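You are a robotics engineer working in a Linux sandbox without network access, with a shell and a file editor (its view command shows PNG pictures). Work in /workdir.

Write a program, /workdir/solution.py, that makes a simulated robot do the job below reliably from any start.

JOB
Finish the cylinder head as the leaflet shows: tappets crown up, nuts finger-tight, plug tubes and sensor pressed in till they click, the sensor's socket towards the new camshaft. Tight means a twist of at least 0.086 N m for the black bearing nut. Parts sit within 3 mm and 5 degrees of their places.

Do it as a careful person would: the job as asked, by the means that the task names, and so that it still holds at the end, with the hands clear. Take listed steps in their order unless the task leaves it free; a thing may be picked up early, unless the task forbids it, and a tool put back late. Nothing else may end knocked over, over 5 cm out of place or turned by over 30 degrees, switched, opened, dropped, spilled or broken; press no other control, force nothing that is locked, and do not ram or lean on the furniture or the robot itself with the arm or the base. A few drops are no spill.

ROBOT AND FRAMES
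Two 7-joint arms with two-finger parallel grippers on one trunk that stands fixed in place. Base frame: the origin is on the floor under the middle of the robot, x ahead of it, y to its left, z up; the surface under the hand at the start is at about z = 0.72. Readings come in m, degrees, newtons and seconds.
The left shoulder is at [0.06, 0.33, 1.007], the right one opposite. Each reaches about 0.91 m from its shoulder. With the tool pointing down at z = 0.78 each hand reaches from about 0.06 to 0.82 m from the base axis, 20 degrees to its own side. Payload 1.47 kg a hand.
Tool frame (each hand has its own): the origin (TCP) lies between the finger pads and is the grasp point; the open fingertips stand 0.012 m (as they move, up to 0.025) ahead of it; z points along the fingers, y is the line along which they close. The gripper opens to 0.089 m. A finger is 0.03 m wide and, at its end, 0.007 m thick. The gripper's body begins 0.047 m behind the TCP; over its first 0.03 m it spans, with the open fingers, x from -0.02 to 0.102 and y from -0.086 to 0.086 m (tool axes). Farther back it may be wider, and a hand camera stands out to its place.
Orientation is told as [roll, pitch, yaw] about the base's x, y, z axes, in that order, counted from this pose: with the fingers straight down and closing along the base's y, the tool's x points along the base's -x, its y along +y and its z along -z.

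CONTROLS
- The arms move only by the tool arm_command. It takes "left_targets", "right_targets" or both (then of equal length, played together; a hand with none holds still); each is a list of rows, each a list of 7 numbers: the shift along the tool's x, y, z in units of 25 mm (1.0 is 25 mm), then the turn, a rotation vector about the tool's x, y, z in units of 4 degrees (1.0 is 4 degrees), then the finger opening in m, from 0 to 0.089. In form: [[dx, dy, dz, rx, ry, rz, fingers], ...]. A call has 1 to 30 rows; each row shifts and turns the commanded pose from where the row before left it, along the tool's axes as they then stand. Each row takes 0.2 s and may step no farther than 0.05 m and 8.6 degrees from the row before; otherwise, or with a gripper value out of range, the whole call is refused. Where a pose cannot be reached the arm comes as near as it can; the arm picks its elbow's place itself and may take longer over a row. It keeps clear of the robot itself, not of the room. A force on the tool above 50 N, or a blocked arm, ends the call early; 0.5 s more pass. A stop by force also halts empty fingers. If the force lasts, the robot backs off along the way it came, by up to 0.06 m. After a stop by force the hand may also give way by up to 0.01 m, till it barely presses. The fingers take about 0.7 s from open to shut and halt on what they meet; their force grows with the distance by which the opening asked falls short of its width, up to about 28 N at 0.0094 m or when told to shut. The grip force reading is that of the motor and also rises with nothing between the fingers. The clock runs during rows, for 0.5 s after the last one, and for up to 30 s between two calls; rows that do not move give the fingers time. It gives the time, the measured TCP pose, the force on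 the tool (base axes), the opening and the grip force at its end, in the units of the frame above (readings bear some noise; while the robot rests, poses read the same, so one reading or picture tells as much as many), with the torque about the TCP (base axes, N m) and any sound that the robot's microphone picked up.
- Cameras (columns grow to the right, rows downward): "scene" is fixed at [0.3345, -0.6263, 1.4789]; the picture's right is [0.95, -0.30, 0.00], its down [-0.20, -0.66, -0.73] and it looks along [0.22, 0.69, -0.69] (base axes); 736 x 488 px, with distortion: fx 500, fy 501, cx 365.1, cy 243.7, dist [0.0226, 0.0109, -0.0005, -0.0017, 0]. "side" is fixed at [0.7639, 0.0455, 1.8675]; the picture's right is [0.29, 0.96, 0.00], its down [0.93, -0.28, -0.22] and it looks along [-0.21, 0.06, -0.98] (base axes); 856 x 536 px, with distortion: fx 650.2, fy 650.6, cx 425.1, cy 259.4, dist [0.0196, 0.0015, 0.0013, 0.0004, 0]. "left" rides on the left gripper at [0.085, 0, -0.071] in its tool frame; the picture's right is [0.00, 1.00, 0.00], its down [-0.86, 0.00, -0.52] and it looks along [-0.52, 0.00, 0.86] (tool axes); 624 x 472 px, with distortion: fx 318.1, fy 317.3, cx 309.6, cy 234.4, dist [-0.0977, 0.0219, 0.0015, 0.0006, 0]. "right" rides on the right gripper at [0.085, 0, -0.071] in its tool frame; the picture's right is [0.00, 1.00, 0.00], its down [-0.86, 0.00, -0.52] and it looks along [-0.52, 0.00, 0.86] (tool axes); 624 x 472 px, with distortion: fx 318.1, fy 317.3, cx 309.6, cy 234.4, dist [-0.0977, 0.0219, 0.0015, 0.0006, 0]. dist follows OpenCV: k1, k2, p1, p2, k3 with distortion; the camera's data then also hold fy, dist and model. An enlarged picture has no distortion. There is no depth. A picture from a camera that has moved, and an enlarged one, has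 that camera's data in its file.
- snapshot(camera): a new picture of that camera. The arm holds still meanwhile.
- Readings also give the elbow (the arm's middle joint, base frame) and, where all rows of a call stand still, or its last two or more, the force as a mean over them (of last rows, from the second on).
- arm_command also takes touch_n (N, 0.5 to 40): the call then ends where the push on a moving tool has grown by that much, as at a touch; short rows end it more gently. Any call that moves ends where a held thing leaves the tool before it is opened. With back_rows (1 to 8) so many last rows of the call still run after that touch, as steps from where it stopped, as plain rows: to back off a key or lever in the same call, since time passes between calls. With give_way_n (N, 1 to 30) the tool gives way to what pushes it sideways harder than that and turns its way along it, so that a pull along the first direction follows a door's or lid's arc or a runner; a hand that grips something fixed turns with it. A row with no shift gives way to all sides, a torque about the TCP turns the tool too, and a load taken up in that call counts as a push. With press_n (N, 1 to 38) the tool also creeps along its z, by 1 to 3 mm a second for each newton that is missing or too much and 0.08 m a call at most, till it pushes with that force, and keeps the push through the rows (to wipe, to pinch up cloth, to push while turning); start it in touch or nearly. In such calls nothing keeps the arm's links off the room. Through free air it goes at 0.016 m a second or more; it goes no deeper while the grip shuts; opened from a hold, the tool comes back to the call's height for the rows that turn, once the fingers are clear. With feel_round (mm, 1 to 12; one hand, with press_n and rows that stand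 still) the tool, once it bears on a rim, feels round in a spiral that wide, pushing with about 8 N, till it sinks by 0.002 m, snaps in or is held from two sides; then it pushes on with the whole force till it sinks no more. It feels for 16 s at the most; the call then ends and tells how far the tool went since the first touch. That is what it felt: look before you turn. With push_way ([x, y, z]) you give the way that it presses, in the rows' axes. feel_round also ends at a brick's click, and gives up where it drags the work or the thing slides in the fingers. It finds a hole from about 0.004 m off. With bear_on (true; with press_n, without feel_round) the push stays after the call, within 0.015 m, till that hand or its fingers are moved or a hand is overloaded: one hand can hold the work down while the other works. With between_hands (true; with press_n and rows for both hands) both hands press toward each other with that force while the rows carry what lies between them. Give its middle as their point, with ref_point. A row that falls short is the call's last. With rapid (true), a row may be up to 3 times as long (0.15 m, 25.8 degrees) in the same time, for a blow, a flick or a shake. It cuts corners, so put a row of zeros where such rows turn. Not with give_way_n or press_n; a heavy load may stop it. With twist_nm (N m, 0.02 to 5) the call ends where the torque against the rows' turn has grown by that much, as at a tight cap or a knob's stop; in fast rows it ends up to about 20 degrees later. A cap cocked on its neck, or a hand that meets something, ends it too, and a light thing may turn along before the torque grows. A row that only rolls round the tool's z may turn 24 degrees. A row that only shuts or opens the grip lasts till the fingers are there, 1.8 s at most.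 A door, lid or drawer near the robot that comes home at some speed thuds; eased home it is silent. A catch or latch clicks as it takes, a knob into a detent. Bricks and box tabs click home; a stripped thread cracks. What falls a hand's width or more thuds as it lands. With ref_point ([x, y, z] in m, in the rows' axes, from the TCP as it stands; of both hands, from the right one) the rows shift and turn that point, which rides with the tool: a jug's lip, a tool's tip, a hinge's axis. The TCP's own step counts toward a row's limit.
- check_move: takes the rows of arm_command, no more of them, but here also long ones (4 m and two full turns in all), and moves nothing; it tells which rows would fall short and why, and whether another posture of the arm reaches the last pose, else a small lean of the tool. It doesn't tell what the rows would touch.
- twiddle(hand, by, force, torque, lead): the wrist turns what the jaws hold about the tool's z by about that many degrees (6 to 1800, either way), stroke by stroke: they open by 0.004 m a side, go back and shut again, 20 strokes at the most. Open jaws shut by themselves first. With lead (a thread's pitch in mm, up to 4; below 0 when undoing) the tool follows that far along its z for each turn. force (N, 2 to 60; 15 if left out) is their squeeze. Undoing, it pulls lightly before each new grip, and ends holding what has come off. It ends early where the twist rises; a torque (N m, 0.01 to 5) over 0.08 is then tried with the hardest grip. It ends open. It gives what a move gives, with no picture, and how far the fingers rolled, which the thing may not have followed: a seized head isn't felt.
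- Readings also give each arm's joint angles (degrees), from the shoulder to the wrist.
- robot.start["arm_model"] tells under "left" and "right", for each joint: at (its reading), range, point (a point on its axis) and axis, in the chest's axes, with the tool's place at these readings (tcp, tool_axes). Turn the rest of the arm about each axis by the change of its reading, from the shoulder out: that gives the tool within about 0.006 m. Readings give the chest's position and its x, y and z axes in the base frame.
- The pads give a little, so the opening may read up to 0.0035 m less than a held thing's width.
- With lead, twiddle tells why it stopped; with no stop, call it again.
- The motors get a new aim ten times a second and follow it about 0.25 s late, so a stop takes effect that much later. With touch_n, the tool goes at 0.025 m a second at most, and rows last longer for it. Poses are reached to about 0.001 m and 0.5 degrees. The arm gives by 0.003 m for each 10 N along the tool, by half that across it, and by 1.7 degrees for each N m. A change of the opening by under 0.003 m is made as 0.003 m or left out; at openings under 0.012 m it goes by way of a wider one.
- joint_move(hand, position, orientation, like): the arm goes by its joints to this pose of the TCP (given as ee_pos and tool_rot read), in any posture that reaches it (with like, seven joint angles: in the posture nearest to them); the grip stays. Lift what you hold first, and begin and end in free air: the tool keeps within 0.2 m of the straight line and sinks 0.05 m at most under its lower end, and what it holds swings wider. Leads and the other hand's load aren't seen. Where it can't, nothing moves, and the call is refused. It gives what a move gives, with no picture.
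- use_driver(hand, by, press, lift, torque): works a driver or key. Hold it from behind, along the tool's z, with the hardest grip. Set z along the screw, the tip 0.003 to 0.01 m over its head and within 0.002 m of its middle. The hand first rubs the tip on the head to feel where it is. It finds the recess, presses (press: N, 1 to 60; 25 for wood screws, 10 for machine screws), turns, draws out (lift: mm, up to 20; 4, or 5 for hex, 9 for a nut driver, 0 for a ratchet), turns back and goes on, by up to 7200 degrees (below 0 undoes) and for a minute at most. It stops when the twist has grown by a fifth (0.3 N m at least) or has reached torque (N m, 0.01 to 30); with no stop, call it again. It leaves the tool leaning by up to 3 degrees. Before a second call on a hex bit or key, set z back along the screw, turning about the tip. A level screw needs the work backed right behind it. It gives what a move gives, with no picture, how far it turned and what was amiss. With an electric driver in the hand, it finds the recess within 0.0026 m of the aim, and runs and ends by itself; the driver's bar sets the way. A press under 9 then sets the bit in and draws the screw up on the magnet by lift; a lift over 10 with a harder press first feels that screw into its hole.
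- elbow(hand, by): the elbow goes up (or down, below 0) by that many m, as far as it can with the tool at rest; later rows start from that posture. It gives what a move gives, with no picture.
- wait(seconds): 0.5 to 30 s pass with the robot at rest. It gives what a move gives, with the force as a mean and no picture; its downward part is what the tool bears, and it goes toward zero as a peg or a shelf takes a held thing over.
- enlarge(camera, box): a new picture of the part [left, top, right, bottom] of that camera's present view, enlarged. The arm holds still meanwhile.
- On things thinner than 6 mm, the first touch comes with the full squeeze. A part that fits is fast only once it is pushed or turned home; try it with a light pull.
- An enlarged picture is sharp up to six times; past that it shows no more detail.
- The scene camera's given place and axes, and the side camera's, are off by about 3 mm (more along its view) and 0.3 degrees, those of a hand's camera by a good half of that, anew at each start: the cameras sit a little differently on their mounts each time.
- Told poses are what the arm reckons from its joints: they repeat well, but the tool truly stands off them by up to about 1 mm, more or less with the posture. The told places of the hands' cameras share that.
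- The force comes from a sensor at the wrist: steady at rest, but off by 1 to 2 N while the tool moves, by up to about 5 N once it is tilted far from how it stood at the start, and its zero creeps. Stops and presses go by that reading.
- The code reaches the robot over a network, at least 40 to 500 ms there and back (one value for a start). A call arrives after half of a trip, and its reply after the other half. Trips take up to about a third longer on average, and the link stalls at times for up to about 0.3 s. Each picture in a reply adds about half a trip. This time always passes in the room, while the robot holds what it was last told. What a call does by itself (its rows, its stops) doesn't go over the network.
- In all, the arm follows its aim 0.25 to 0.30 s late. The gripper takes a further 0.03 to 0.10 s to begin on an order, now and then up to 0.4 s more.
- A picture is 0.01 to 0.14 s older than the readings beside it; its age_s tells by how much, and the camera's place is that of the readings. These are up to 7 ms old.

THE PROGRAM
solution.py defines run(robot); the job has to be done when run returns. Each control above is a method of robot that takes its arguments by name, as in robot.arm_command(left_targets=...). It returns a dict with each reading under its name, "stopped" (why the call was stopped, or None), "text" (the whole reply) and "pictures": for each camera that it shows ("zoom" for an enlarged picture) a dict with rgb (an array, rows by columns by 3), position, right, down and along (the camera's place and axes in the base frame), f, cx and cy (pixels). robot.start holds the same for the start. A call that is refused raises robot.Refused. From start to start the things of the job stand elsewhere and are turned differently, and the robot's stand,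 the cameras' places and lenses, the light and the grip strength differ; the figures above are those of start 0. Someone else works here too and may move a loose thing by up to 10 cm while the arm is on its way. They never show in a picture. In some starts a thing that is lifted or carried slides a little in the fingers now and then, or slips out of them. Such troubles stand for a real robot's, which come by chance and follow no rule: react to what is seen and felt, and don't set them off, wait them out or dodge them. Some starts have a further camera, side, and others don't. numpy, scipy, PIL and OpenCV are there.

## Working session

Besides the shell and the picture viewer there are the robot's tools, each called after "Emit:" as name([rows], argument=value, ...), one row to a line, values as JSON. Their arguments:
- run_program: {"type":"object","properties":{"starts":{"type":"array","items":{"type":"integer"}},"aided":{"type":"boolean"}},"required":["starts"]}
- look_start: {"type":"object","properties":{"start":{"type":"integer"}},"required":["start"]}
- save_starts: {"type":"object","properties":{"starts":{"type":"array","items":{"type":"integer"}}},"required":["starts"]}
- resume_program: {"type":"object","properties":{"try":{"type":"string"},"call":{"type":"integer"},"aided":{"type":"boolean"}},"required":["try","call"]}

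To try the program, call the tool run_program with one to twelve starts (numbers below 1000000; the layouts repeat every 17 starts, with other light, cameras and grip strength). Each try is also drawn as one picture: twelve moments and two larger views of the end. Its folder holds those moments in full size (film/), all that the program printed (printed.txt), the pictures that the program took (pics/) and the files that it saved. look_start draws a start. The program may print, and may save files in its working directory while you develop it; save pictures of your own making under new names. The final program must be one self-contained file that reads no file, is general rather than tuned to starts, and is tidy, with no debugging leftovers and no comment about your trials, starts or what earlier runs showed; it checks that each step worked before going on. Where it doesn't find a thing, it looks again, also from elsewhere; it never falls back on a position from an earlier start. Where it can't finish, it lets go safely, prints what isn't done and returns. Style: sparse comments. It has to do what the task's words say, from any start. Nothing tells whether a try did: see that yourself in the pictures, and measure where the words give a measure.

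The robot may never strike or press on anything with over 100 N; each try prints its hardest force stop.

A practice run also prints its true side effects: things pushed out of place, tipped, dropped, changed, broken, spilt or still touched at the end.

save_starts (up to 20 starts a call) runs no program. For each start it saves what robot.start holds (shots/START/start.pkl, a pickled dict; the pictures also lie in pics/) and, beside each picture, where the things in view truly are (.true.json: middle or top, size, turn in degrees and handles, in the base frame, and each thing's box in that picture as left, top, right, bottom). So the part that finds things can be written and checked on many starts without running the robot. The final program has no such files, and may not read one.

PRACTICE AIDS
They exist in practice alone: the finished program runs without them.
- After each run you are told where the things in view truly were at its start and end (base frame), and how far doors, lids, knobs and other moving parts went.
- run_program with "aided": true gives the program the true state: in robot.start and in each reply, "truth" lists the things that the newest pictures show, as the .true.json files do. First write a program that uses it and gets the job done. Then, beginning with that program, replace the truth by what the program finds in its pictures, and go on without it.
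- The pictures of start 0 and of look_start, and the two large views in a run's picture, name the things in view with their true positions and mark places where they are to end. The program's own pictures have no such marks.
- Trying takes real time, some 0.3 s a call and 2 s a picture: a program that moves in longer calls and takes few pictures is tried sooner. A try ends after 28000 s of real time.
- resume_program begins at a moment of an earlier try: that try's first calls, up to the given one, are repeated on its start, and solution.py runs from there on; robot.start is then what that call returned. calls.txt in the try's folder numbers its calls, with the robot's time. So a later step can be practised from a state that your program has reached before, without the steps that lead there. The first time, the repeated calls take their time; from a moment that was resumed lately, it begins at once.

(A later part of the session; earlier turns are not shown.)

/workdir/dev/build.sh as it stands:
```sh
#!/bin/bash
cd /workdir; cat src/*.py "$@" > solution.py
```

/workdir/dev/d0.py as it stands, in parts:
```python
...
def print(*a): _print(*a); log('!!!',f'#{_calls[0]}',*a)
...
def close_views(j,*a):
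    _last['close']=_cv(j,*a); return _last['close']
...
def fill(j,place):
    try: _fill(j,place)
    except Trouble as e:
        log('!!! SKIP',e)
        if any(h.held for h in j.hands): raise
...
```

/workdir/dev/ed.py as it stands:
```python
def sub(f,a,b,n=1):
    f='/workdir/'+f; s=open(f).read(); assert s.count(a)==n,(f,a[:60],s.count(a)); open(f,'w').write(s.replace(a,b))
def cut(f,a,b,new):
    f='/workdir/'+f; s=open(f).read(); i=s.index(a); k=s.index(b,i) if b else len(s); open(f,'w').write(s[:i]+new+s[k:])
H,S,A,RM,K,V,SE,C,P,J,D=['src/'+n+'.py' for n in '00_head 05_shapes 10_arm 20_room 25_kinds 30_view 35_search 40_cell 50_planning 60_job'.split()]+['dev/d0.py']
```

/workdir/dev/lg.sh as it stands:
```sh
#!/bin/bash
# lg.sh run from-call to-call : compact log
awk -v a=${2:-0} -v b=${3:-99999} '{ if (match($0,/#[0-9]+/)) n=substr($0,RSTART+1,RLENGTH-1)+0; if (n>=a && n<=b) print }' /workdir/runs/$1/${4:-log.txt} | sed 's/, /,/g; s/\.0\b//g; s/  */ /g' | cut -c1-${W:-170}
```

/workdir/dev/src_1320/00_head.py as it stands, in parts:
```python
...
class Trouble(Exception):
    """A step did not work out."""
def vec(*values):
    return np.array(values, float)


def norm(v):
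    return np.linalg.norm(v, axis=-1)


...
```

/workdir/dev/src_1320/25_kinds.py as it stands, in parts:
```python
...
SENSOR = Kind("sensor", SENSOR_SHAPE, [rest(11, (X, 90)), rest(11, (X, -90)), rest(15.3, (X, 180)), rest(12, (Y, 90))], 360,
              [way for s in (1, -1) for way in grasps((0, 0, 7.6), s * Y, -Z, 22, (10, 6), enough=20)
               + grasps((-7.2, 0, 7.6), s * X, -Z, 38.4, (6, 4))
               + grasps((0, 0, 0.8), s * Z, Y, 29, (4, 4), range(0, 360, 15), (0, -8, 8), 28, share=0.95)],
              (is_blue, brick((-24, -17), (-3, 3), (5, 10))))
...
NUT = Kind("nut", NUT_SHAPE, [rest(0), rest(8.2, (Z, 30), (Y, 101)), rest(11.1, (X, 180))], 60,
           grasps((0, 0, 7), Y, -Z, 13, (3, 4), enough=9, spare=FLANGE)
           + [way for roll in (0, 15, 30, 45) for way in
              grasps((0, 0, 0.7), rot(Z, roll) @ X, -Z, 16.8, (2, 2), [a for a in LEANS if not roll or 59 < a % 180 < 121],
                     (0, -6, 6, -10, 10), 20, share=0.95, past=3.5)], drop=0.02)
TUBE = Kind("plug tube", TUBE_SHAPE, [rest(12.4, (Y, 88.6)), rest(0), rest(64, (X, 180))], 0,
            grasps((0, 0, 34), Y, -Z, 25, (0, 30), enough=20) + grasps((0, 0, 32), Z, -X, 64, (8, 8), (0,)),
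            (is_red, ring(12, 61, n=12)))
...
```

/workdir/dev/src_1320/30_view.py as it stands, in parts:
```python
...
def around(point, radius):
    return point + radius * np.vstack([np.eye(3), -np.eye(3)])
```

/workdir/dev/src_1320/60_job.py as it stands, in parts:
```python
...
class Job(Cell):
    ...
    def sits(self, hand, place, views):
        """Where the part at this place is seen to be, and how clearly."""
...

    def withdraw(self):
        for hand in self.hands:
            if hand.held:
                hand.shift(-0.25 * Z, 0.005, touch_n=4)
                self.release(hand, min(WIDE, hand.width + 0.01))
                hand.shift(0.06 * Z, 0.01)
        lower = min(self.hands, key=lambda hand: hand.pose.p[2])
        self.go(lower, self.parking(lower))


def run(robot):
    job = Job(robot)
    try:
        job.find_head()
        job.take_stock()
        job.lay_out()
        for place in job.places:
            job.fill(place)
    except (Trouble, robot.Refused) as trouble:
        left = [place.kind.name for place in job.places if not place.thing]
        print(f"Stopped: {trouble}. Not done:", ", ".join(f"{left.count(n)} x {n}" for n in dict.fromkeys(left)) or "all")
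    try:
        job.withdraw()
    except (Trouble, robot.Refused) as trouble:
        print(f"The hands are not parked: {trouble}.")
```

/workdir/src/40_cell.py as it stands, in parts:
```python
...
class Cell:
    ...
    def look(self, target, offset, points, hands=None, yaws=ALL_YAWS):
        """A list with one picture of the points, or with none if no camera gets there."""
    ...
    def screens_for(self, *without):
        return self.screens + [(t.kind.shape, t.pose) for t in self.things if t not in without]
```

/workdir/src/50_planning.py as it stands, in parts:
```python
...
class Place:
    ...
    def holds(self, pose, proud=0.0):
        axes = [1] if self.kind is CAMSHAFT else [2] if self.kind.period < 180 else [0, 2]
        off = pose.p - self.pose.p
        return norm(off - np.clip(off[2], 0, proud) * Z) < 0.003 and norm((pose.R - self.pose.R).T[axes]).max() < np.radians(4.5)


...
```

```bash
cd /workdir; python3 dev/sum.py 039 | cut -c1-900
```

```text
039_start83 <aft z1.0> 0r 1r 2r {#140 a tappet slipped}x<pet z1.0> 2rf 3l {#201 the fingers did not close well on the tappet.}<pet z1.0> 3l 4lf 5l 6rv 6r 7r 8r 9r 10r 11r 12r 13l 14r[thud/crack #658] {#658 a nut slipped}<nut z1.0> 14r 15r 16l {#774 the fingers met something at the nut.}<nut z1.0> 16l 17rv 17l 18lv 18r {#944 the plug tube has slid too far in the fingers.}<ube z0.02> 18lv 18r 19lv 19l {#1108 a plug tube slipped}<ube z1.0> 19l {END 1155 T2012}
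039_start84 <aft z1.0> 0r 1r 2l 3l {#173 the fingers did not close well on the tappet.}<pet z1.0> 3l 4l 5l 6rv 6rf 7r 8r 9r 10r 11l 12r 13r 14r 15rf 16r 17lv 17l 18lv 18l 19lv 19l {END 963 T1593}
039_start85 <aft z1.0> 0r 1l {#119 a tappet slipped}<pet z1.0><pet z1.0><pet z1.0> 1rf 2l 3l 4l 5lf 6rv 6rf 7l 8r 9r 10l 11r 12r 13r 14l 15l 16l {#734 the fingers met something at the nut.}<nut z1.0> 16rv 16l {#799 a nut slipped}<nut z1.0> 16l 17lv 17lv 17l 18lv 18lv {#979 the plug tube is not where it was.}<ube z0.02> 18lv 18l 19lv 19l {END 1121 T1966}
039_start86 <aft z1.0> 0l 1l 2l 3l {#175 the fingers did not close well on the tappet.}<pet z1.0> 3l 4lv 4lff 5lv<pet z1.0> 5l 6rv 6lv 6rf 7l 8r 9r 10r 11r 12r 13r {#690 a nut slipped}<nut z1.0> 13r 14lf 15l 16rv 16l 17lv 17l 18lv 18rv 18l 19lv {#1090 a plug tube slipped}<ube z0.02> 19rv {#1112 the fingers did not close well on the plug tube.}<ube z0.01> 19lv {#1140 a plug tube slipped}<ube z0.03> 19lv 19l {END 1220 T2080}
039_start87 <aft z1.0> 0r 1rf 2l 3l 4l 5l 6rv 6r 7lv 7ld<aft z1.0> 7lv<aft z1.0> 7l 8r 9r 10r 11r 12r 13r 14r 15rf 16r 17lv 17r 18lv 18rf 19rv 19l {END 983 T1875}
039_start95 <aft z1.0> 0l 1lff 2l 3l 4lf 5lv 5lf 6rv 6lv 6rf 7r 8r 9r 10lf 11l 12r 13l {#628 the fingers did not close well on the nut.}<nut z1.0> 13r 14r 15r 16r 17rv 17l {#866 the plug tube has slid too far in the fingers.}<ube z0.02> 17lv 17l 18lv<ube z1.0> 18l 19lv 19l {END 1111 T1952}
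```

```bash
cd /workdir; W=200 dev/lg.sh 039_start84 160 190; W=200 dev/lg.sh 039_start86 165 190;  W=200 dev/lg.sh 039_start83 925 960; W=200 dev/lg.sh 039_start95 850 880
```

```text
 #163 sits q=0.78 [0.2,-0.2,-0] [-0.8,0.3,0]
#163 TAPPET 3 left cost 7.5 from [613.7,346.4,732] grasp [4,0,42] [0,180,0] plan 6s T448
 #168 pick q=0.86 [0.7,-0,0] [0,0,-3]
!!! #173 Trying again: the fingers did not close well on the tappet.
 #182 examine tappet True [548.4,299.9,732] moved [-0.2,-0.1,-0] z [-0,0,1] {-1: 0.76,1: 0.74,0: 0.18} 3
 #182 seen [('tappet',[548.4,299.9,732],1)]
#182 TAPPET 3 left cost 8.4 from [548.4,299.9,732] grasp [-4,0,40.5] [0,180,0] plan 6s T476
 #186 pick q=0.78 [0.1,-0.6,0] [0,0,0.3]
!!! #175 Trying again: the fingers did not close well on the tappet.
 #177 seen []
 #186 examine tappet True [539.5,393.4,731.3] moved [-0.4,-0.8,-0.7] z [0,-0,1] {-1: 0.67,1: 0.65,0: 0.14} 3
 #186 seen [('tappet',[539.5,393.4,731.3],1)]
#186 TAPPET 3 left cost 8.2 from [539.5,393.4,731.3] grasp [-4,0,40.5] [0,180,0] plan 6s T501
 #189 pick q=0.73 [0,0.1,0] [0,-0,2.1]
#926 PLUG TUBE 18 right cost 2.5 from [490.1,197.8,753] grasp [0,0,53.1] [0,180,0] plan 10s T1646
 #933 pick q=0.54 [0.3,-0.3,0] [0,-0,0.6]
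 #937 carry (27,933.9,813.9,918.4)
 #944 grip q=0.56 q0=0.16 max=0.56 tool: [-2.2,-0.1,-5.5] [-0,29.4,0] w27.2
!!! #944 Trying again: the plug tube has slid too far in the fingers.
 #944 carry (44,927.8,918.4,804.6)
 #956 grip q=0.43 q0=0.22 max=0.43 tool: [0.2,0.3,14.4] [0,-30.4,-0] w27.2
 #853 pick q=0.58 [1.8,-0.9,0] [0,0,6.5]
 #857 carry (39,932.4,812.4,918.5)
 #866 grip q=0.57 q0=0.19 max=0.57 tool: [3.6,1,-10.2] [0,30.1,-0] w26.2
!!! #866 Trying again: the plug tube has slid too far in the fingers.
 #866 carry (33,918.5,918.5,803.8)
 #875 grip q=0.58 q0=0.24 max=0.59 tool: [-6.4,-0.4,-13.1] [-0,-7.4,0] w26.2
```

```bash
cd /workdir; ls runs/039_start83/ | grep -v -E "^(o[0-9]|state|exam)" ; ls runs/039_start83/film; python3 -c "
import cv2,glob
for f in sorted(glob.glob('runs/039_start83/film/*'))[-4:]+['runs/039_start83/film.png']: print(f,cv2.imread(f).shape)"; du -sh runs; df -h /workdir | tail -1
```

```text
calls.txt
e0054.jpg
e0055.jpg
e0056.jpg
e0150.jpg
e0151.jpg
e0152.jpg
e0157.jpg
e0158.jpg
e0159.jpg
e0209.jpg
e0210.jpg
e0211.jpg
e0664.jpg
e0665.jpg
e0666.jpg
e0785.jpg
e0786.jpg
e0787.jpg
e0991.jpg
e0992.jpg
e0993.jpg
e1114.jpg
e1115.jpg
e1116.jpg
film
film.png
log.txt
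pics
printed.txt
solution.py
texts.txt
trace.txt
00_0s.png
01_48s.png
02_142s.png
03_234s.png
04_380s.png
05_591s.png
06_809s.png
07_1115s.png
08_1468s.png
09_1844s.png
10_2358s.png
11_2866s.png
runs/039_start83/film/08_1468s.png (400, 640, 3)
runs/039_start83/film/09_1844s.png (400, 640, 3)
runs/039_start83/film/10_2358s.png (400, 640, 3)
runs/039_start83/film/11_2866s.png (400, 640, 3)
runs/039_start83/film.png (1000, 1280, 3)
6.6G	runs
/dev/vda        252G  8.1G   74G  10% /
```

View /workdir/runs/039_start83/film.png

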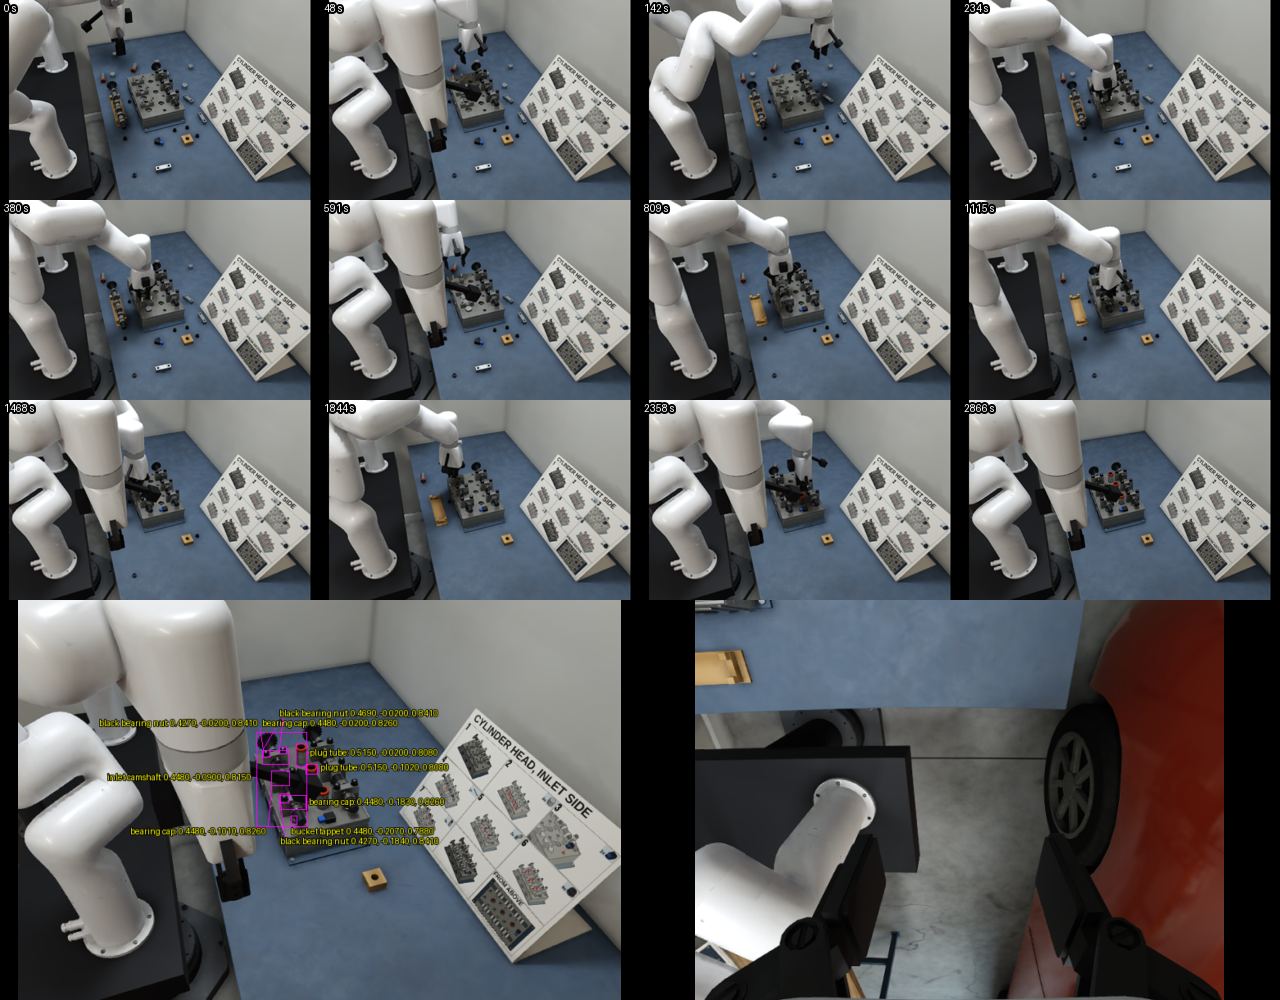

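```bash
cd /workdir/dev; cat > e_.py <<'E'
from ed import *
sub(J,'''    def withdraw(self):''','''    def review(self):
        """A last look at the parts that lie on top of the others."""
        target = self.head @ vec(0, 0, 0.1)
        views = self.look(target, 0.36 * Z, around(target, 0.16), yaws=vec(180, 0))
        hand = min(self.hands, key=lambda hand: norm(hand.pose.p - target))
        for place in [place for place in self.places if views and place.kind in (SENSOR, NUT, TUBE)]:
            views[0].screens[1:] = self.screens_for(place.thing)
            pose, quality = self.sits(hand, place, views)
            if quality < 0.3 or norm((pose.p - place.pose.p)[:2]) > 0.003:
                pose, quality = self.sits(hand, place, self.close_views(place.thing, [hand]))
                if quality < 0.3 or not place.holds(pose):
                    place.thing = None
        if not all(place.thing for place in self.places):
            raise Trouble("not every part is seen in its place at the end")

    def withdraw(self):''')
sub(J,'''            job.fill(place)
''','''            job.fill(place)
        job.review()
''')
E
python3 e_.py; grep -n "sits" d0.py | cut -c1-300; cd ..; dev/build.sh dev/d0.py; cat src/10_arm.py
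```

```text
74:def _sits(r,b,j,h,place,views):
75:    log(f'  #{_calls[0]} sits q={r[1]:.2f}',mm(r[0].p-place.pose.p),dg(r[0].R@place.pose.R.T)); shot(_last['view'],[(place.kind.shape,j.head_for[h]@j.head.inv@r[0])],f'sits {r[1]:.2f}')
76:wrap(Job,'sits',_sits)


# ---------------------------------------------------------------- the arms

PALM = MM * np.array([(x, y, -56, 11) for x in (-13, 13) for y in (-40, -20, 0, 20, 40)]
                     + [(0, s * y, z, r) for s in (-1, 1) for y, z, r in ((26, -80, 29), (20, -110, 34), (12, -145, 40))]
                     + [(x, y, z, 6) for y in (-11, 0, 11) for x, z in ((-40, -87), (-51, -87), (-51, -100), (-51, -114))]
                     + [(x, y, z, 8) for y in (-6, 6) for x, z in ((100, -85), (94, -75), (84, -81), (90, -91))]
                     + [(50, 0, -113, 10), (67, 0, -102, 10), (0, 0, -185, 55), (0, 0, -250, 55)])


def tip_reach(opening):
    """How far the fingertips stand ahead of the TCP."""
    return np.sqrt(0.055 ** 2 - (0.0355 - (WIDE - opening) / 2) ** 2) - 0.0303


def hand_balls(opening, closing_to=None):
    """The gripper, camera and wrist as balls (x, y, z, radius) in the tool frame; the tips' corners come first."""
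    h, t = opening / 2, tip_reach(closing_to or opening)
    balls = [(x, s * (h + y), t, 0) for x in (-0.015, 0.015) for y in (0, 0.007) for s in (-1, 1)]
    for s in (-1, 1):
        finger = [(x, 3.5, z, 3.5) for z in (3.5, 11, 19, 27, 35) for x in (-11.5, -6, 0, 6, 11.5)]
        finger += [(x, y, z, r) for x in (-4, 4) for y, z, r in
                   ((9, 13, 5), (9, 21, 5), (9, 29, 5), (9, 37, 5), (11, 45, 7), (21, 53, 7), (32, 61, 7), (44, 70, 8))]
        balls += [(x * MM, s * (h + y * MM), t - z * MM, r * MM) for x, y, z, r in finger]
    return np.vstack([balls, PALM])


def placed(balls, poses):
    middles = poses @ balls[:, :3]
    return np.concatenate([middles, np.broadcast_to(balls[:, 3:], (*middles.shape[:-1], 1))], -1)


def finger_shape(opening):
    h, t = opening / 2 / MM, tip_reach(opening) / MM
    return Shape([np.array([(x, s * (h + y), t - z) for x in (-15.5, 15.5) for y, z in ((0, -0.5), (8, -0.5), (0, 70), (45, 70))])
                  for s in (-1, 1)], spacing=50)


class Chain:
    """Kinematics of one arm, for many poses at once."""

    def __init__(self, start, side):
        model = start["arm_model"][side]
        chest = Pose(start["chest position"], np.array(start["chest axes"]).T)
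        self.at, self.range = np.radians(model["at"]), np.radians(model["range"])
        self.points = chest @ model["point"]
        self.axes = unit(np.array(model["axis"]) @ chest.R.T)
        self.tool = chest @ Pose(model["tcp"], np.array(model["tool_axes"]).T)
        self.shoulder = self.points[0]
        self.sign = np.sign(self.axes[0, 2])
        self.cross = np.array([np.cross(np.eye(3), a) for a in self.axes])

    def forward(self, q):
        R, t = np.tile(np.eye(3), (len(q), 1, 1)), np.zeros((len(q), 3))
        points, axes = [], []
        for point, axis, K, a in zip(self.points, self.axes, self.cross, (q - self.at).T[:, :, None, None]):
            points.append(R @ point + t)
            axes.append(R @ axis)
            R = R @ (np.eye(3) + np.sin(a) * K + (1 - np.cos(a)) * (K @ K))
            t = points[-1] - R @ point
        return R @ self.tool.p + t, R @ self.tool.R, np.stack(points, 1), np.stack(axes, 1)

    def solve(self, poses, q=None):
        """Joint angles for the poses, elbow up or like q, and the degrees that are left to the nearest limit."""
        p, R = poses.p, poses.R
        if q is None:
            bearing = np.arctan2(p[:, 1] - self.shoulder[1], p[:, 0] - self.shoulder[0])
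            roll = bearing - np.arctan2(-R[:, 0, 1], R[:, 1, 1]) + np.pi
            q = np.tile([0, 0.2, 0, 1.8, 0, 1.2, 0], (len(p), 1))
            q[:, 0], q[:, 6] = self.sign * bearing, self.sign * roll
        q, free = np.array(q, float), [0, 1, 3, 4, 5, 6]
        for _ in range(18):
            tip, axes_now, points, axes = self.forward(q)
            miss = np.c_[p - tip, 0.3 * rotvec(R @ axes_now.transpose(0, 2, 1))]
            J = np.concatenate([np.cross(axes, tip[:, None] - points), 0.3 * axes], 2)[:, free]
            step = np.linalg.solve(J @ J.transpose(0, 2, 1) + 2e-4 * np.eye(6), J @ miss[..., None])[..., 0]
            q[:, free] += step * np.minimum(1, 0.5 / (np.abs(step).max(1, keepdims=True) + 1e-9))
            q[:, 3] = np.maximum(q[:, 3], 0.45)
        q[:, 6] = (q[:, 6] + np.pi) % (2 * np.pi) - np.pi
        off_base = (norm((points[:, 5] - self.shoulder)[:, :2]) - 0.15) / 0.003
        return q, np.where(norm(miss) < 1e-3, np.minimum(self.slack(q), off_base), -99.0)

    def slack(self, q):
        limits = np.degrees(np.minimum(q - self.range[:, 0], self.range[:, 1] - q).min(1))
        stretched, flat_wrist = np.degrees(q[:, 3]) - 32, np.degrees(q[:, 5]) - 6
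        return np.minimum.reduce([limits - 6, stretched, flat_wrist, 125 - np.abs(np.degrees(q[:, 4]))])

    def balls(self, q):
        """The upper arm, forearm and wrist as balls."""
        points, axes = [a.swapaxes(0, 1) for a in self.forward(q)[2:]]
        shoulder, elbow, wrist = points[1], points[3], points[5]
        bend = wrist + axes[4] * ((elbow - wrist) * axes[4]).sum(1, keepdims=True)
        middles = [(shoulder + elbow) / 2, (bend + 2 * wrist) / 3, wrist]
        middles += [at + side * axes[3] for at in (elbow, bend, (2 * bend + wrist) / 3) for side in (-0.052, 0.052)]
        return np.concatenate([np.stack(middles, 1), np.full((len(q), len(middles), 1), 0.075)], 2)


class Hand:
    def __init__(self, robot, side):
        self.robot, self.side = robot, side
        self.chain = Chain(robot.start, side)
        self.mount, self.lens = np.zeros(6), View(robot.start["pictures"][side])
        self.drift = np.zeros(3)  # from the last picture's frame to the arm's own reckoning
        self.opening = WIDE
        self.held = self.grip = None
        self.held_width, self.clicks = 0.0, 0
        self.read(robot.start)
        self.aim = self.pose

    def read(self, reply):
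        def get(name):
            return reply[f"{self.side}_{name}"]
        turn = Rotation.from_euler("xyz", get("tool_rot"), degrees=True).as_matrix()
        self.pose = Pose(get("ee_pos"), turn @ DOWN)
        self.q = np.radians(get("joint angles"))
        self.width = get("gripper_width")
        self.stopped = reply["stopped"]
        self.clicks += any(sound in str(reply.get("heard")) for sound in ("snap", "click"))
        if self.held and ("left the tool" in str(self.stopped) or self.width < self.held_width - 0.007):
            lost, self.held, self.aim = self.held, None, self.pose
            lost.pose = self.pose @ self.grip.inv
            raise Trouble(f"a {lost.kind.name} slipped out of the fingers")

    def follow(self, poses, **options):
        """Plays the poses, one a row. False if the call was stopped."""
        for first in range(0, len(poses), 30):
            rows, begin = [], self.aim
            for pose in poses[first:first + 30]:
                step = self.aim.inv @ pose
                rows.append([*(step.p / 0.025).tolist(), *(np.degrees(rotvec(step.R)) / 4).tolist(),
                             float(self.opening)])
                self.aim = pose
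            self.read(self.robot.arm_command(**{f"{self.side}_targets": rows}, **options))
            if self.stopped or options.keys() & {"press_n", "give_way_n"}:
                way = self.aim.p - begin.p
                if "touch_n" in options and norm(way) > 1e-4 and angle_between(begin.R, self.aim.R) < 1:
                    self.aim = begin.towards(self.aim, (self.pose.p - begin.p) @ way / (way @ way))
                if norm(self.aim.p - self.pose.p) > 0.002 or "touch_n" not in options:
                    self.aim = self.pose
            if self.stopped:
                return False
        return True

    def line(self, goal, step=0.02, **options):
        return self.follow(between(self.aim, goal, step) or [goal], **options)

    def shift(self, by, step=0.02, **options):
        return self.line(self.aim.moved(by), step, **options)

    def settle(self, goal, within=0.0003):
        """Corrects the aim until the measured pose is the goal."""
        for gain in (1, 0.8, 0.7, 0.6, 0.5):
            miss, turn = goal.p - self.pose.p, rotvec(goal.R @ self.pose.R.T)
            if norm(miss) > 0.012:
                raise Trouble(f"the {self.side} arm does not get there")
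            if norm(miss[:2]) < within and abs(miss[2]) < 2 * within and norm(turn) < 0.007:
                return
            self.line(self.aim.varied(gain * np.r_[miss, turn]))

    def fingers(self, opening):
        self.opening = opening
        self.follow([self.aim])

    def rest(self, rows=3, **options):
        return self.follow([self.aim] * rows, **options)

    def lift(self, height):
        """Draws straight up, giving way to whatever the fingers rub on."""
        top = self.pose.p[2] + height
        if not (self.shift(0.024 * Z, 0.003, give_way_n=4) and self.shift((top - self.aim.p[2]) * Z, 0.008)):
            raise Trouble(f"the {self.side} hand did not come free")

    def feel(self, force, width):
        """Feels round for the way in, pressing straight down."""
        self.rest(2, press_n=force, feel_round=width, push_way=(-self.pose.R[2]).tolist())

    def twiddle(self, **options):
        """Gives how far the fingers rolled."""
        reply = self.robot.twiddle(hand=self.side, **options)
        self.read(reply)
        self.aim, self.opening = self.pose, self.width
        return reply["fingers rolled"]

    def swing(self, pose, q=None):
        """Goes by the joints into the elbow-up posture. False if the call was stopped."""
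        angles = Rotation.from_matrix(pose.R @ DOWN).as_euler("xyz", degrees=True)
        like = np.degrees(self.chain.solve(pose[None])[0][0] if q is None else q)
        self.read(self.robot.joint_move(hand=self.side, position=pose.p.tolist(), orientation=angles.tolist(),
                                        like=like.tolist()))
        self.aim = self.pose if self.stopped else pose
        return not self.stopped

    def glide(self, poses):
        """Follows the poses, and brings the elbow back wherever it has wandered off."""
        for first in range(0, len(poses), 6):
            if not self.follow(poses[first:first + 6]):
                return False
            (q,), (slack,) = self.chain.solve(self.aim[None])
            with contextlib.suppress(self.robot.Refused):
                if abs(self.q[2]) > 0.14 and np.abs(q - self.q).max() < 0.8 and slack > -4 and not self.swing(self.aim, q):
                    return False
        return True

    def cross(self, postures):
        """Goes through the postures by a joint move, or by rows where that is refused."""
        path = Pose(*self.chain.forward(postures)[:2])
        try:
            return self.swing(path[-1], postures[-1])
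        except self.robot.Refused:
            return self.glide(through([self.aim, *path], 0.04))

    def stands_upright(self, point):
        """Whether the hand can work straight down on a part at this point."""
        return self.chain.solve(Pose(point + 0.085 * Z, tool_axes(180))[None])[1][0] > 1

    def present_grasp(self):
        return Grasps([(self.grip.p, self.grip.R, self.width, 0)])

    def own_balls(self):
        own = hand_balls(max(self.opening, self.width))
        return np.vstack([own, placed(self.held.kind.balls, self.grip.inv)]) if self.held else own

    def balls(self, poses, q):
        return np.concatenate([placed(self.own_balls(), poses), self.chain.balls(q)], 1)

    def bodies(self, pose, q):
        """This arm and its foot, as the other arm has to keep clear of them."""
        balls = np.vstack([self.chain.balls(q[None])[0], [[*pose @ (-0.1 * Z), 0.1]]])
        foot = body(post(110, -300, 90), Pose(self.chain.shoulder))
        return [(Pose(ball[:3]), np.full(3, ball[3]), ball[3]) for ball in balls] + [foot]
```

Emit:
run_program(starts=[88,89,90,91,92,93])

```text
start 88: the program ran to its end; ended at 3349 s after 1270 calls; force stops 0; side effects: none; picture: runs/040_start88/film.png
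truly, at the start (base frame, m): bucket tappet middle [0.604, 0.324, 0.732], turned -109.0 degrees; bucket tappet middle [0.514, 0.571, 0.732], turned 118.0 degrees; bucket tappet middle [0.505, 0.411, 0.732], turned 59.0 degrees; bucket tappet middle [0.411, 0.35, 0.732], turned -45.0 degrees; bucket tappet middle [0.492, 0.499, 0.732], turned 167.0 degrees; bucket tappet middle [0.308, 0.383, 0.732], turned 32.0 degrees; inlet camshaft middle [0.327, 0.111, 0.75], turned -90.0 degrees; bearing cap middle [0.512, -0.3, 0.73], turned -174.0 degrees; bearing cap middle [0.563, -0.118, 0.73], turned -160.0 degrees; bearing cap middle [0.655, 0.034, 0.73], turned 50.0 degrees; black bearing nut middle [0.665, -0.273, 0.725], turned -51.0 degrees; black bearing nut middle [0.59, -0.236, 0.725], turned 136.0 degrees; plug tube middle [0.775, 0.389, 0.733], turned 154.0 degrees; black bearing nut middle [0.376, -0.12, 0.725], turned -102.0 degrees; black bearing nut middle [0.352, -0.157, 0.725], turned 87.0 degrees; plug tube middle [0.631, 0.413, 0.733], turned 128.0 degrees
truly, at the end (base frame, m): bucket tappet middle [0.448, 0.039, 0.788], turned 71.0 degrees; bucket tappet middle [0.448, 0.203, 0.788], turned 80.0 degrees; bucket tappet middle [0.449, 0.075, 0.788], turned -135.0 degrees; bucket tappet middle [0.448, -0.007, 0.788], turned 134.0 degrees; bucket tappet middle [0.448, 0.121, 0.788], turned 148.0 degrees; bucket tappet middle [0.448, 0.157, 0.788], turned 87.0 degrees; inlet camshaft middle [0.448, 0.112, 0.815], turned -90.0 degrees; bearing cap middle [0.448, 0.016, 0.826], turned -90.0 degrees; bearing cap middle [0.448, 0.18, 0.826], turned -90.0 degrees; bearing cap middle [0.448, 0.098, 0.826], turned 90.0 degrees; black bearing nut middle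 [0.469, 0.18, 0.841], turned 133.0 degrees; black bearing nut middle [0.427, 0.18, 0.841], turned -45.0 degrees; plug tube middle [0.515, 0.18, 0.808], turned 148.0 degrees; black bearing nut middle [0.427, 0.098, 0.841], turned 74.0 degrees; black bearing nut middle [0.469, 0.098, 0.841], turned -107.0 degrees; plug tube middle [0.515, 0.016, 0.808], turned 165.0 degrees
Trying again: a tappet slipped out of the fingers.
Trying again: the fingers did not close well on the tappet.
Trying again: a bearing cap slipped out of the fingers.
Trying again: a plug tube slipped out of the fingers.
Trying again: a plug tube slipped out of the fingers.
Trying again: the plug tube cannot be set down there.
Trying again: a plug tube slipped out of the fingers.

start 89: the program ran to its end; ended at 3073 s after 1162 calls; force stops 0; side effects: none; picture: runs/040_start89/film.png
truly, at the start (base frame, m): bucket tappet middle [0.737, 0.459, 0.732], turned 120.0 degrees; bucket tappet middle [0.38, 0.311, 0.732], turned 113.0 degrees; bucket tappet middle [0.645, 0.238, 0.732], turned -57.0 degrees; bucket tappet middle [0.51, 0.395, 0.732], turned 86.0 degrees; bucket tappet middle [0.267, 0.197, 0.732], turned -18.0 degrees; bucket tappet middle [0.368, 0.447, 0.732], turned -71.0 degrees; inlet camshaft middle [0.327, 0.111, 0.75], turned -90.0 degrees; bearing cap middle [0.661, -0.066, 0.73], turned -103.0 degrees; bearing cap middle [0.66, -0.136, 0.73], turned -23.0 degrees; bearing cap middle [0.484, -0.14, 0.73], turned 34.0 degrees; black bearing nut middle [0.4, -0.39, 0.725], turned -38.0 degrees; black bearing nut middle [0.56, -0.11, 0.725], turned 69.0 degrees; plug tube middle [0.504, 0.5, 0.733], turned 15.0 degrees; black bearing nut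 middle [0.39, -0.161, 0.725], turned -57.0 degrees; black bearing nut middle [0.369, -0.246, 0.725], turned -126.0 degrees; plug tube middle [0.514, 0.325, 0.733], turned -116.0 degrees
truly, at the end (base frame, m): bucket tappet middle [0.448, 0.157, 0.788], turned 84.0 degrees; bucket tappet middle [0.448, 0.075, 0.788], turned 132.0 degrees; bucket tappet middle [0.448, 0.039, 0.788], turned 61.0 degrees; bucket tappet middle [0.448, 0.121, 0.788], turned 84.0 degrees; bucket tappet middle [0.448, -0.007, 0.788], turned 99.0 degrees; bucket tappet middle [0.448, 0.203, 0.788], turned -48.0 degrees; inlet camshaft middle [0.448, 0.112, 0.815], turned -90.0 degrees; bearing cap middle [0.448, 0.181, 0.826], turned -90.0 degrees; bearing cap middle [0.448, 0.097, 0.826], turned 90.0 degrees; bearing cap middle [0.448, 0.016, 0.826], turned 90.0 degrees; black bearing nut middle [0.469, 0.18, 0.841], turned 15.0 degrees; black bearing nut middle [0.469, 0.016, 0.841], turned -166.0 degrees; plug tube middle [0.515, 0.016, 0.808], turned 9.0 degrees; black bearing nut middle [0.427, 0.098, 0.841], turned 136.0 degrees; black bearing nut middle [0.469, 0.098, 0.841], turned 14.0 degrees; plug tube middle [0.515, 0.098, 0.808], turned 27.0 degrees
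Trying again: the fingers did not close well on the tappet.
Trying again: a tappet slipped out of the fingers.
Trying again: a camshaft slipped out of the fingers.
Trying again: a camshaft slipped out of the fingers.
Trying again: a nut slipped out of the fingers.
Trying again: a plug tube slipped out of the fingers.

start 90: the program ran to its end; ended at 2616 s after 998 calls; force stops 0; side effects: none; picture: runs/040_start90/film.png
truly, at the start (base frame, m): bucket tappet middle [0.617, 0.19, 0.732], turned -87.0 degrees; bucket tappet middle [0.383, 0.204, 0.732], turned 64.0 degrees; bucket tappet middle [0.569, 0.195, 0.732], turned -92.0 degrees; bucket tappet middle [0.337, 0.145, 0.732], turned 6.0 degrees; bucket tappet middle [0.716, 0.111, 0.732], turned 175.0 degrees; bucket tappet middle [0.405, 0.143, 0.732], turned 104.0 degrees; inlet camshaft middle [0.327, -0.089, 0.75], turned -90.0 degrees; bearing cap middle [0.672, -0.066, 0.73], turned 53.0 degrees; bearing cap middle [0.658, -0.19, 0.73], turned -35.0 degrees; bearing cap middle [0.373, -0.32, 0.73], turned 55.0 degrees; black bearing nut middle [0.437, -0.439, 0.725], turned 137.0 degrees; black bearing nut middle [0.393, -0.494, 0.725], turned -169.0 degrees; plug tube middle [0.64, 0.336, 0.733], turned -39.0 degrees; black bearing nut middle [0.472, -0.32, 0.725], turned 75.0 degrees; black bearing nut middle [0.372, -0.428, 0.725], turned 41.0 degrees; plug tube middle [0.639, 0.038, 0.733], turned -154.0 degrees
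truly, at the end (base frame, m): bucket tappet middle [0.448, -0.043, 0.788], turned -77.0 degrees; bucket tappet middle [0.448, -0.125, 0.788], turned -176.0 degrees; bucket tappet middle [0.448, -0.079, 0.788], turned -119.0 degrees; bucket tappet middle [0.448, -0.161, 0.788], turned 124.0 degrees; bucket tappet middle [0.448, 0.003, 0.788], turned -165.0 degrees; bucket tappet middle [0.448, -0.207, 0.788], turned 168.0 degrees; inlet camshaft middle [0.448, -0.09, 0.815], turned -90.0 degrees; bearing cap middle [0.448, -0.02, 0.826], turned 90.0 degrees; bearing cap middle [0.448, -0.102, 0.826], turned 90.0 degrees; bearing cap middle [0.448, -0.184, 0.826], turned -90.0 degrees; black bearing nut middle [0.469, -0.184, 0.841], turned -106.0 degrees; black bearing nut middle [0.427, -0.102, 0.841], turned 16.0 degrees; plug tube middle [0.515, -0.02, 0.808], turned -150.0 degrees; black bearing nut middle [0.427, -0.184, 0.841], turned -102.0 degrees; black bearing nut middle [0.427, -0.02, 0.841], turned 135.0 degrees; plug tube middle [0.515, -0.184, 0.808], turned 60.0 degrees
Trying again: a tappet slipped out of the fingers.

start 91: the program ran to its end; ended at 2923 s after 1037 calls; force stops 0; side effects: none; picture: runs/040_start91/film.png
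truly, at the start (base frame, m): bucket tappet middle [0.736, 0.058, 0.732], turned -99.0 degrees; bucket tappet middle [0.468, 0.122, 0.732], turned 23.0 degrees; bucket tappet middle [0.774, 0.005, 0.732], turned 28.0 degrees; bucket tappet middle [0.538, 0.186, 0.732], turned -138.0 degrees; bucket tappet middle [0.391, 0.357, 0.732], turned 96.0 degrees; bucket tappet middle [0.606, 0.264, 0.732], turned -79.0 degrees; inlet camshaft middle [0.287, 0.008, 0.74], turned 87.0 degrees; bearing cap middle [0.47, -0.346, 0.73], turned -88.0 degrees; bearing cap middle [0.607, -0.329, 0.73], turned 10.0 degrees; bearing cap middle [0.603, -0.47, 0.73], turned -62.0 degrees; black bearing nut middle [0.382, -0.201, 0.725], turned 173.0 degrees; black bearing nut middle [0.543, -0.526, 0.725], turned 2.0 degrees; plug tube middle [0.639, -0.066, 0.733], turned -119.0 degrees; black bearing nut middle [0.504, -0.503, 0.725], turned 153.0 degrees; black bearing nut middle [0.513, -0.409, 0.725], turned 0.0 degrees; plug tube middle [0.369, 0.12, 0.733], turned 32.0 degrees
truly, at the end (base frame, m): bucket tappet middle [0.448, -0.043, 0.788], turned -143.0 degrees; bucket tappet middle [0.448, -0.207, 0.788], turned 88.0 degrees; bucket tappet middle [0.448, 0.003, 0.788], turned -36.0 degrees; bucket tappet middle [0.448, -0.161, 0.788], turned -76.0 degrees; bucket tappet middle [0.448, -0.079, 0.788], turned -26.0 degrees; bucket tappet middle [0.448, -0.126, 0.788], turned -66.0 degrees; inlet camshaft middle [0.448, -0.089, 0.815], turned -90.0 degrees; bearing cap middle [0.448, -0.183, 0.826], turned 90.0 degrees; bearing cap middle [0.448, -0.102, 0.826], turned 90.0 degrees; bearing cap middle [0.448, -0.019, 0.826], turned 90.0 degrees; black bearing nut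 middle [0.469, -0.02, 0.841], turned -46.0 degrees; black bearing nut middle [0.469, -0.102, 0.841], turned 135.0 degrees; plug tube middle [0.515, -0.184, 0.808], turned -119.0 degrees; black bearing nut middle [0.427, -0.102, 0.841], turned -43.0 degrees; black bearing nut middle [0.469, -0.184, 0.841], turned 135.0 degrees; plug tube middle [0.515, -0.102, 0.808], turned 58.0 degrees
Trying again: the fingers did not close well on the bearing cap.
Trying again: the fingers met something at the nut.

start 92: the program ran to its end; ended at 3325 s after 1263 calls; force stops 0; side effects: none; picture: runs/040_start92/film.png
truly, at the start (base frame, m): bucket tappet middle [0.695, 0.264, 0.732], turned -108.0 degrees; bucket tappet middle [0.482, 0.432, 0.732], turned 1.0 degrees; bucket tappet middle [0.501, 0.532, 0.732], turned 16.0 degrees; bucket tappet middle [0.375, 0.517, 0.732], turned -23.0 degrees; bucket tappet middle [0.676, 0.115, 0.732], turned 60.0 degrees; bucket tappet middle [0.67, 0.371, 0.732], turned 25.0 degrees; inlet camshaft middle [0.327, 0.111, 0.75], turned -90.0 degrees; bearing cap middle [0.438, -0.22, 0.73], turned -153.0 degrees; bearing cap middle [0.551, -0.345, 0.73], turned -14.0 degrees; bearing cap middle [0.659, -0.138, 0.73], turned 6.0 degrees; black bearing nut middle [0.608, -0.104, 0.725], turned 178.0 degrees; black bearing nut middle [0.268, 0.16, 0.725], turned 55.0 degrees; plug tube middle [0.316, 0.422, 0.733], turned 166.0 degrees; black bearing nut middle [0.399, -0.099, 0.725], turned 130.0 degrees; black bearing nut middle [0.348, -0.129, 0.725], turned 148.0 degrees; plug tube middle [0.703, 0.441, 0.733], turned 136.0 degrees
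truly, at the end (base frame, m): bucket tappet middle [0.448, 0.039, 0.788], turned -49.0 degrees; bucket tappet middle [0.448, 0.075, 0.788], turned 166.0 degrees; bucket tappet middle [0.448, 0.157, 0.788], turned 1.0 degrees; bucket tappet middle [0.448, 0.121, 0.788], turned -54.0 degrees; bucket tappet middle [0.448, -0.007, 0.788], turned 122.0 degrees; bucket tappet middle [0.67, 0.37, 0.732], turned 27.0 degrees; inlet camshaft middle [0.448, 0.112, 0.815], turned -90.0 degrees; bearing cap middle [0.448, 0.016, 0.826], turned -90.0 degrees; bearing cap middle [0.448, 0.18, 0.826], turned 90.0 degrees; bearing cap middle [0.448, 0.099, 0.826], turned 90.0 degrees; black bearing nut middle [0.469, 0.016, 0.841], turned -47.0 degrees; black bearing nut middle [0.427, 0.098, 0.841], turned 135.0 degrees; plug tube middle [0.515, 0.098, 0.808], turned 14.0 degrees; black bearing nut middle [0.427, 0.016, 0.841], turned 135.0 degrees; black bearing nut middle [0.427, 0.18, 0.841], turned -104.0 degrees; plug tube middle [0.515, 0.18, 0.808], turned 19.0 degrees
Trying again: a tappet slipped out of the fingers.
Trying again: a bearing cap slipped out of the fingers.
Trying again: a plug tube slipped out of the fingers.
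Trying again: a plug tube slipped out of the fingers.
Stopped: not every part is seen in its place at the end. Not done: 1 x tappet

start 93: the program ran to its end; ended at 2761 s after 1014 calls; force stops 0; side effects: none; picture: runs/040_start93/film.png
truly, at the start (base frame, m): bucket tappet middle [0.732, 0.276, 0.732], turned -4.0 degrees; bucket tappet middle [0.392, 0.25, 0.732], turned 52.0 degrees; bucket tappet middle [0.602, 0.26, 0.732], turned 70.0 degrees; bucket tappet middle [0.539, 0.306, 0.732], turned 180.0 degrees; bucket tappet middle [0.808, 0.214, 0.732], turned 105.0 degrees; bucket tappet middle [0.488, 0.25, 0.732], turned 81.0 degrees; inlet camshaft middle [0.427, 0.011, 0.75], turned -90.0 degrees; bearing cap middle [0.597, -0.381, 0.73], turned 71.0 degrees; bearing cap middle [0.449, -0.394, 0.73], turned -176.0 degrees; bearing cap middle [0.495, -0.361, 0.73], turned -172.0 degrees; black bearing nut middle [0.742, -0.129, 0.725], turned -95.0 degrees; black bearing nut middle [0.637, -0.213, 0.725], turned -121.0 degrees; plug tube middle [0.522, 0.189, 0.733], turned 88.0 degrees; black bearing nut middle [0.454, -0.224, 0.725], turned -127.0 degrees; black bearing nut middle [0.599, -0.205, 0.725], turned -105.0 degrees; plug tube middle [0.626, 0.328, 0.733], turned -177.0 degrees
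truly, at the end (base frame, m): bucket tappet middle [0.548, 0.056, 0.788], turned -1.0 degrees; bucket tappet middle [0.548, -0.107, 0.788], turned 172.0 degrees; bucket tappet middle [0.548, -0.025, 0.788], turned -96.0 degrees; bucket tappet middle [0.548, 0.021, 0.788], turned -170.0 degrees; bucket tappet middle [0.548, 0.103, 0.788], turned 4.0 degrees; bucket tappet middle [0.548, -0.061, 0.788], turned -84.0 degrees; inlet camshaft middle [0.548, 0.011, 0.815], turned -90.0 degrees; bearing cap middle [0.548, -0.002, 0.826], turned 90.0 degrees; bearing cap middle [0.548, 0.081, 0.826], turned -90.0 degrees; bearing cap middle [0.548, -0.083, 0.826], turned -90.0 degrees; black bearing nut middle [0.569, 0.08, 0.841], turned 15.0 degrees; black bearing nut middle [0.569, -0.084, 0.841], turned 15.0 degrees; plug tube middle [0.615, -0.002, 0.808], turned -19.0 degrees; black bearing nut middle [0.527, -0.002, 0.841], turned 17.0 degrees; black bearing nut middle [0.527, -0.084, 0.841], turned 77.0 degrees; plug tube middle [0.615, -0.084, 0.808], turned 106.0 degrees
```

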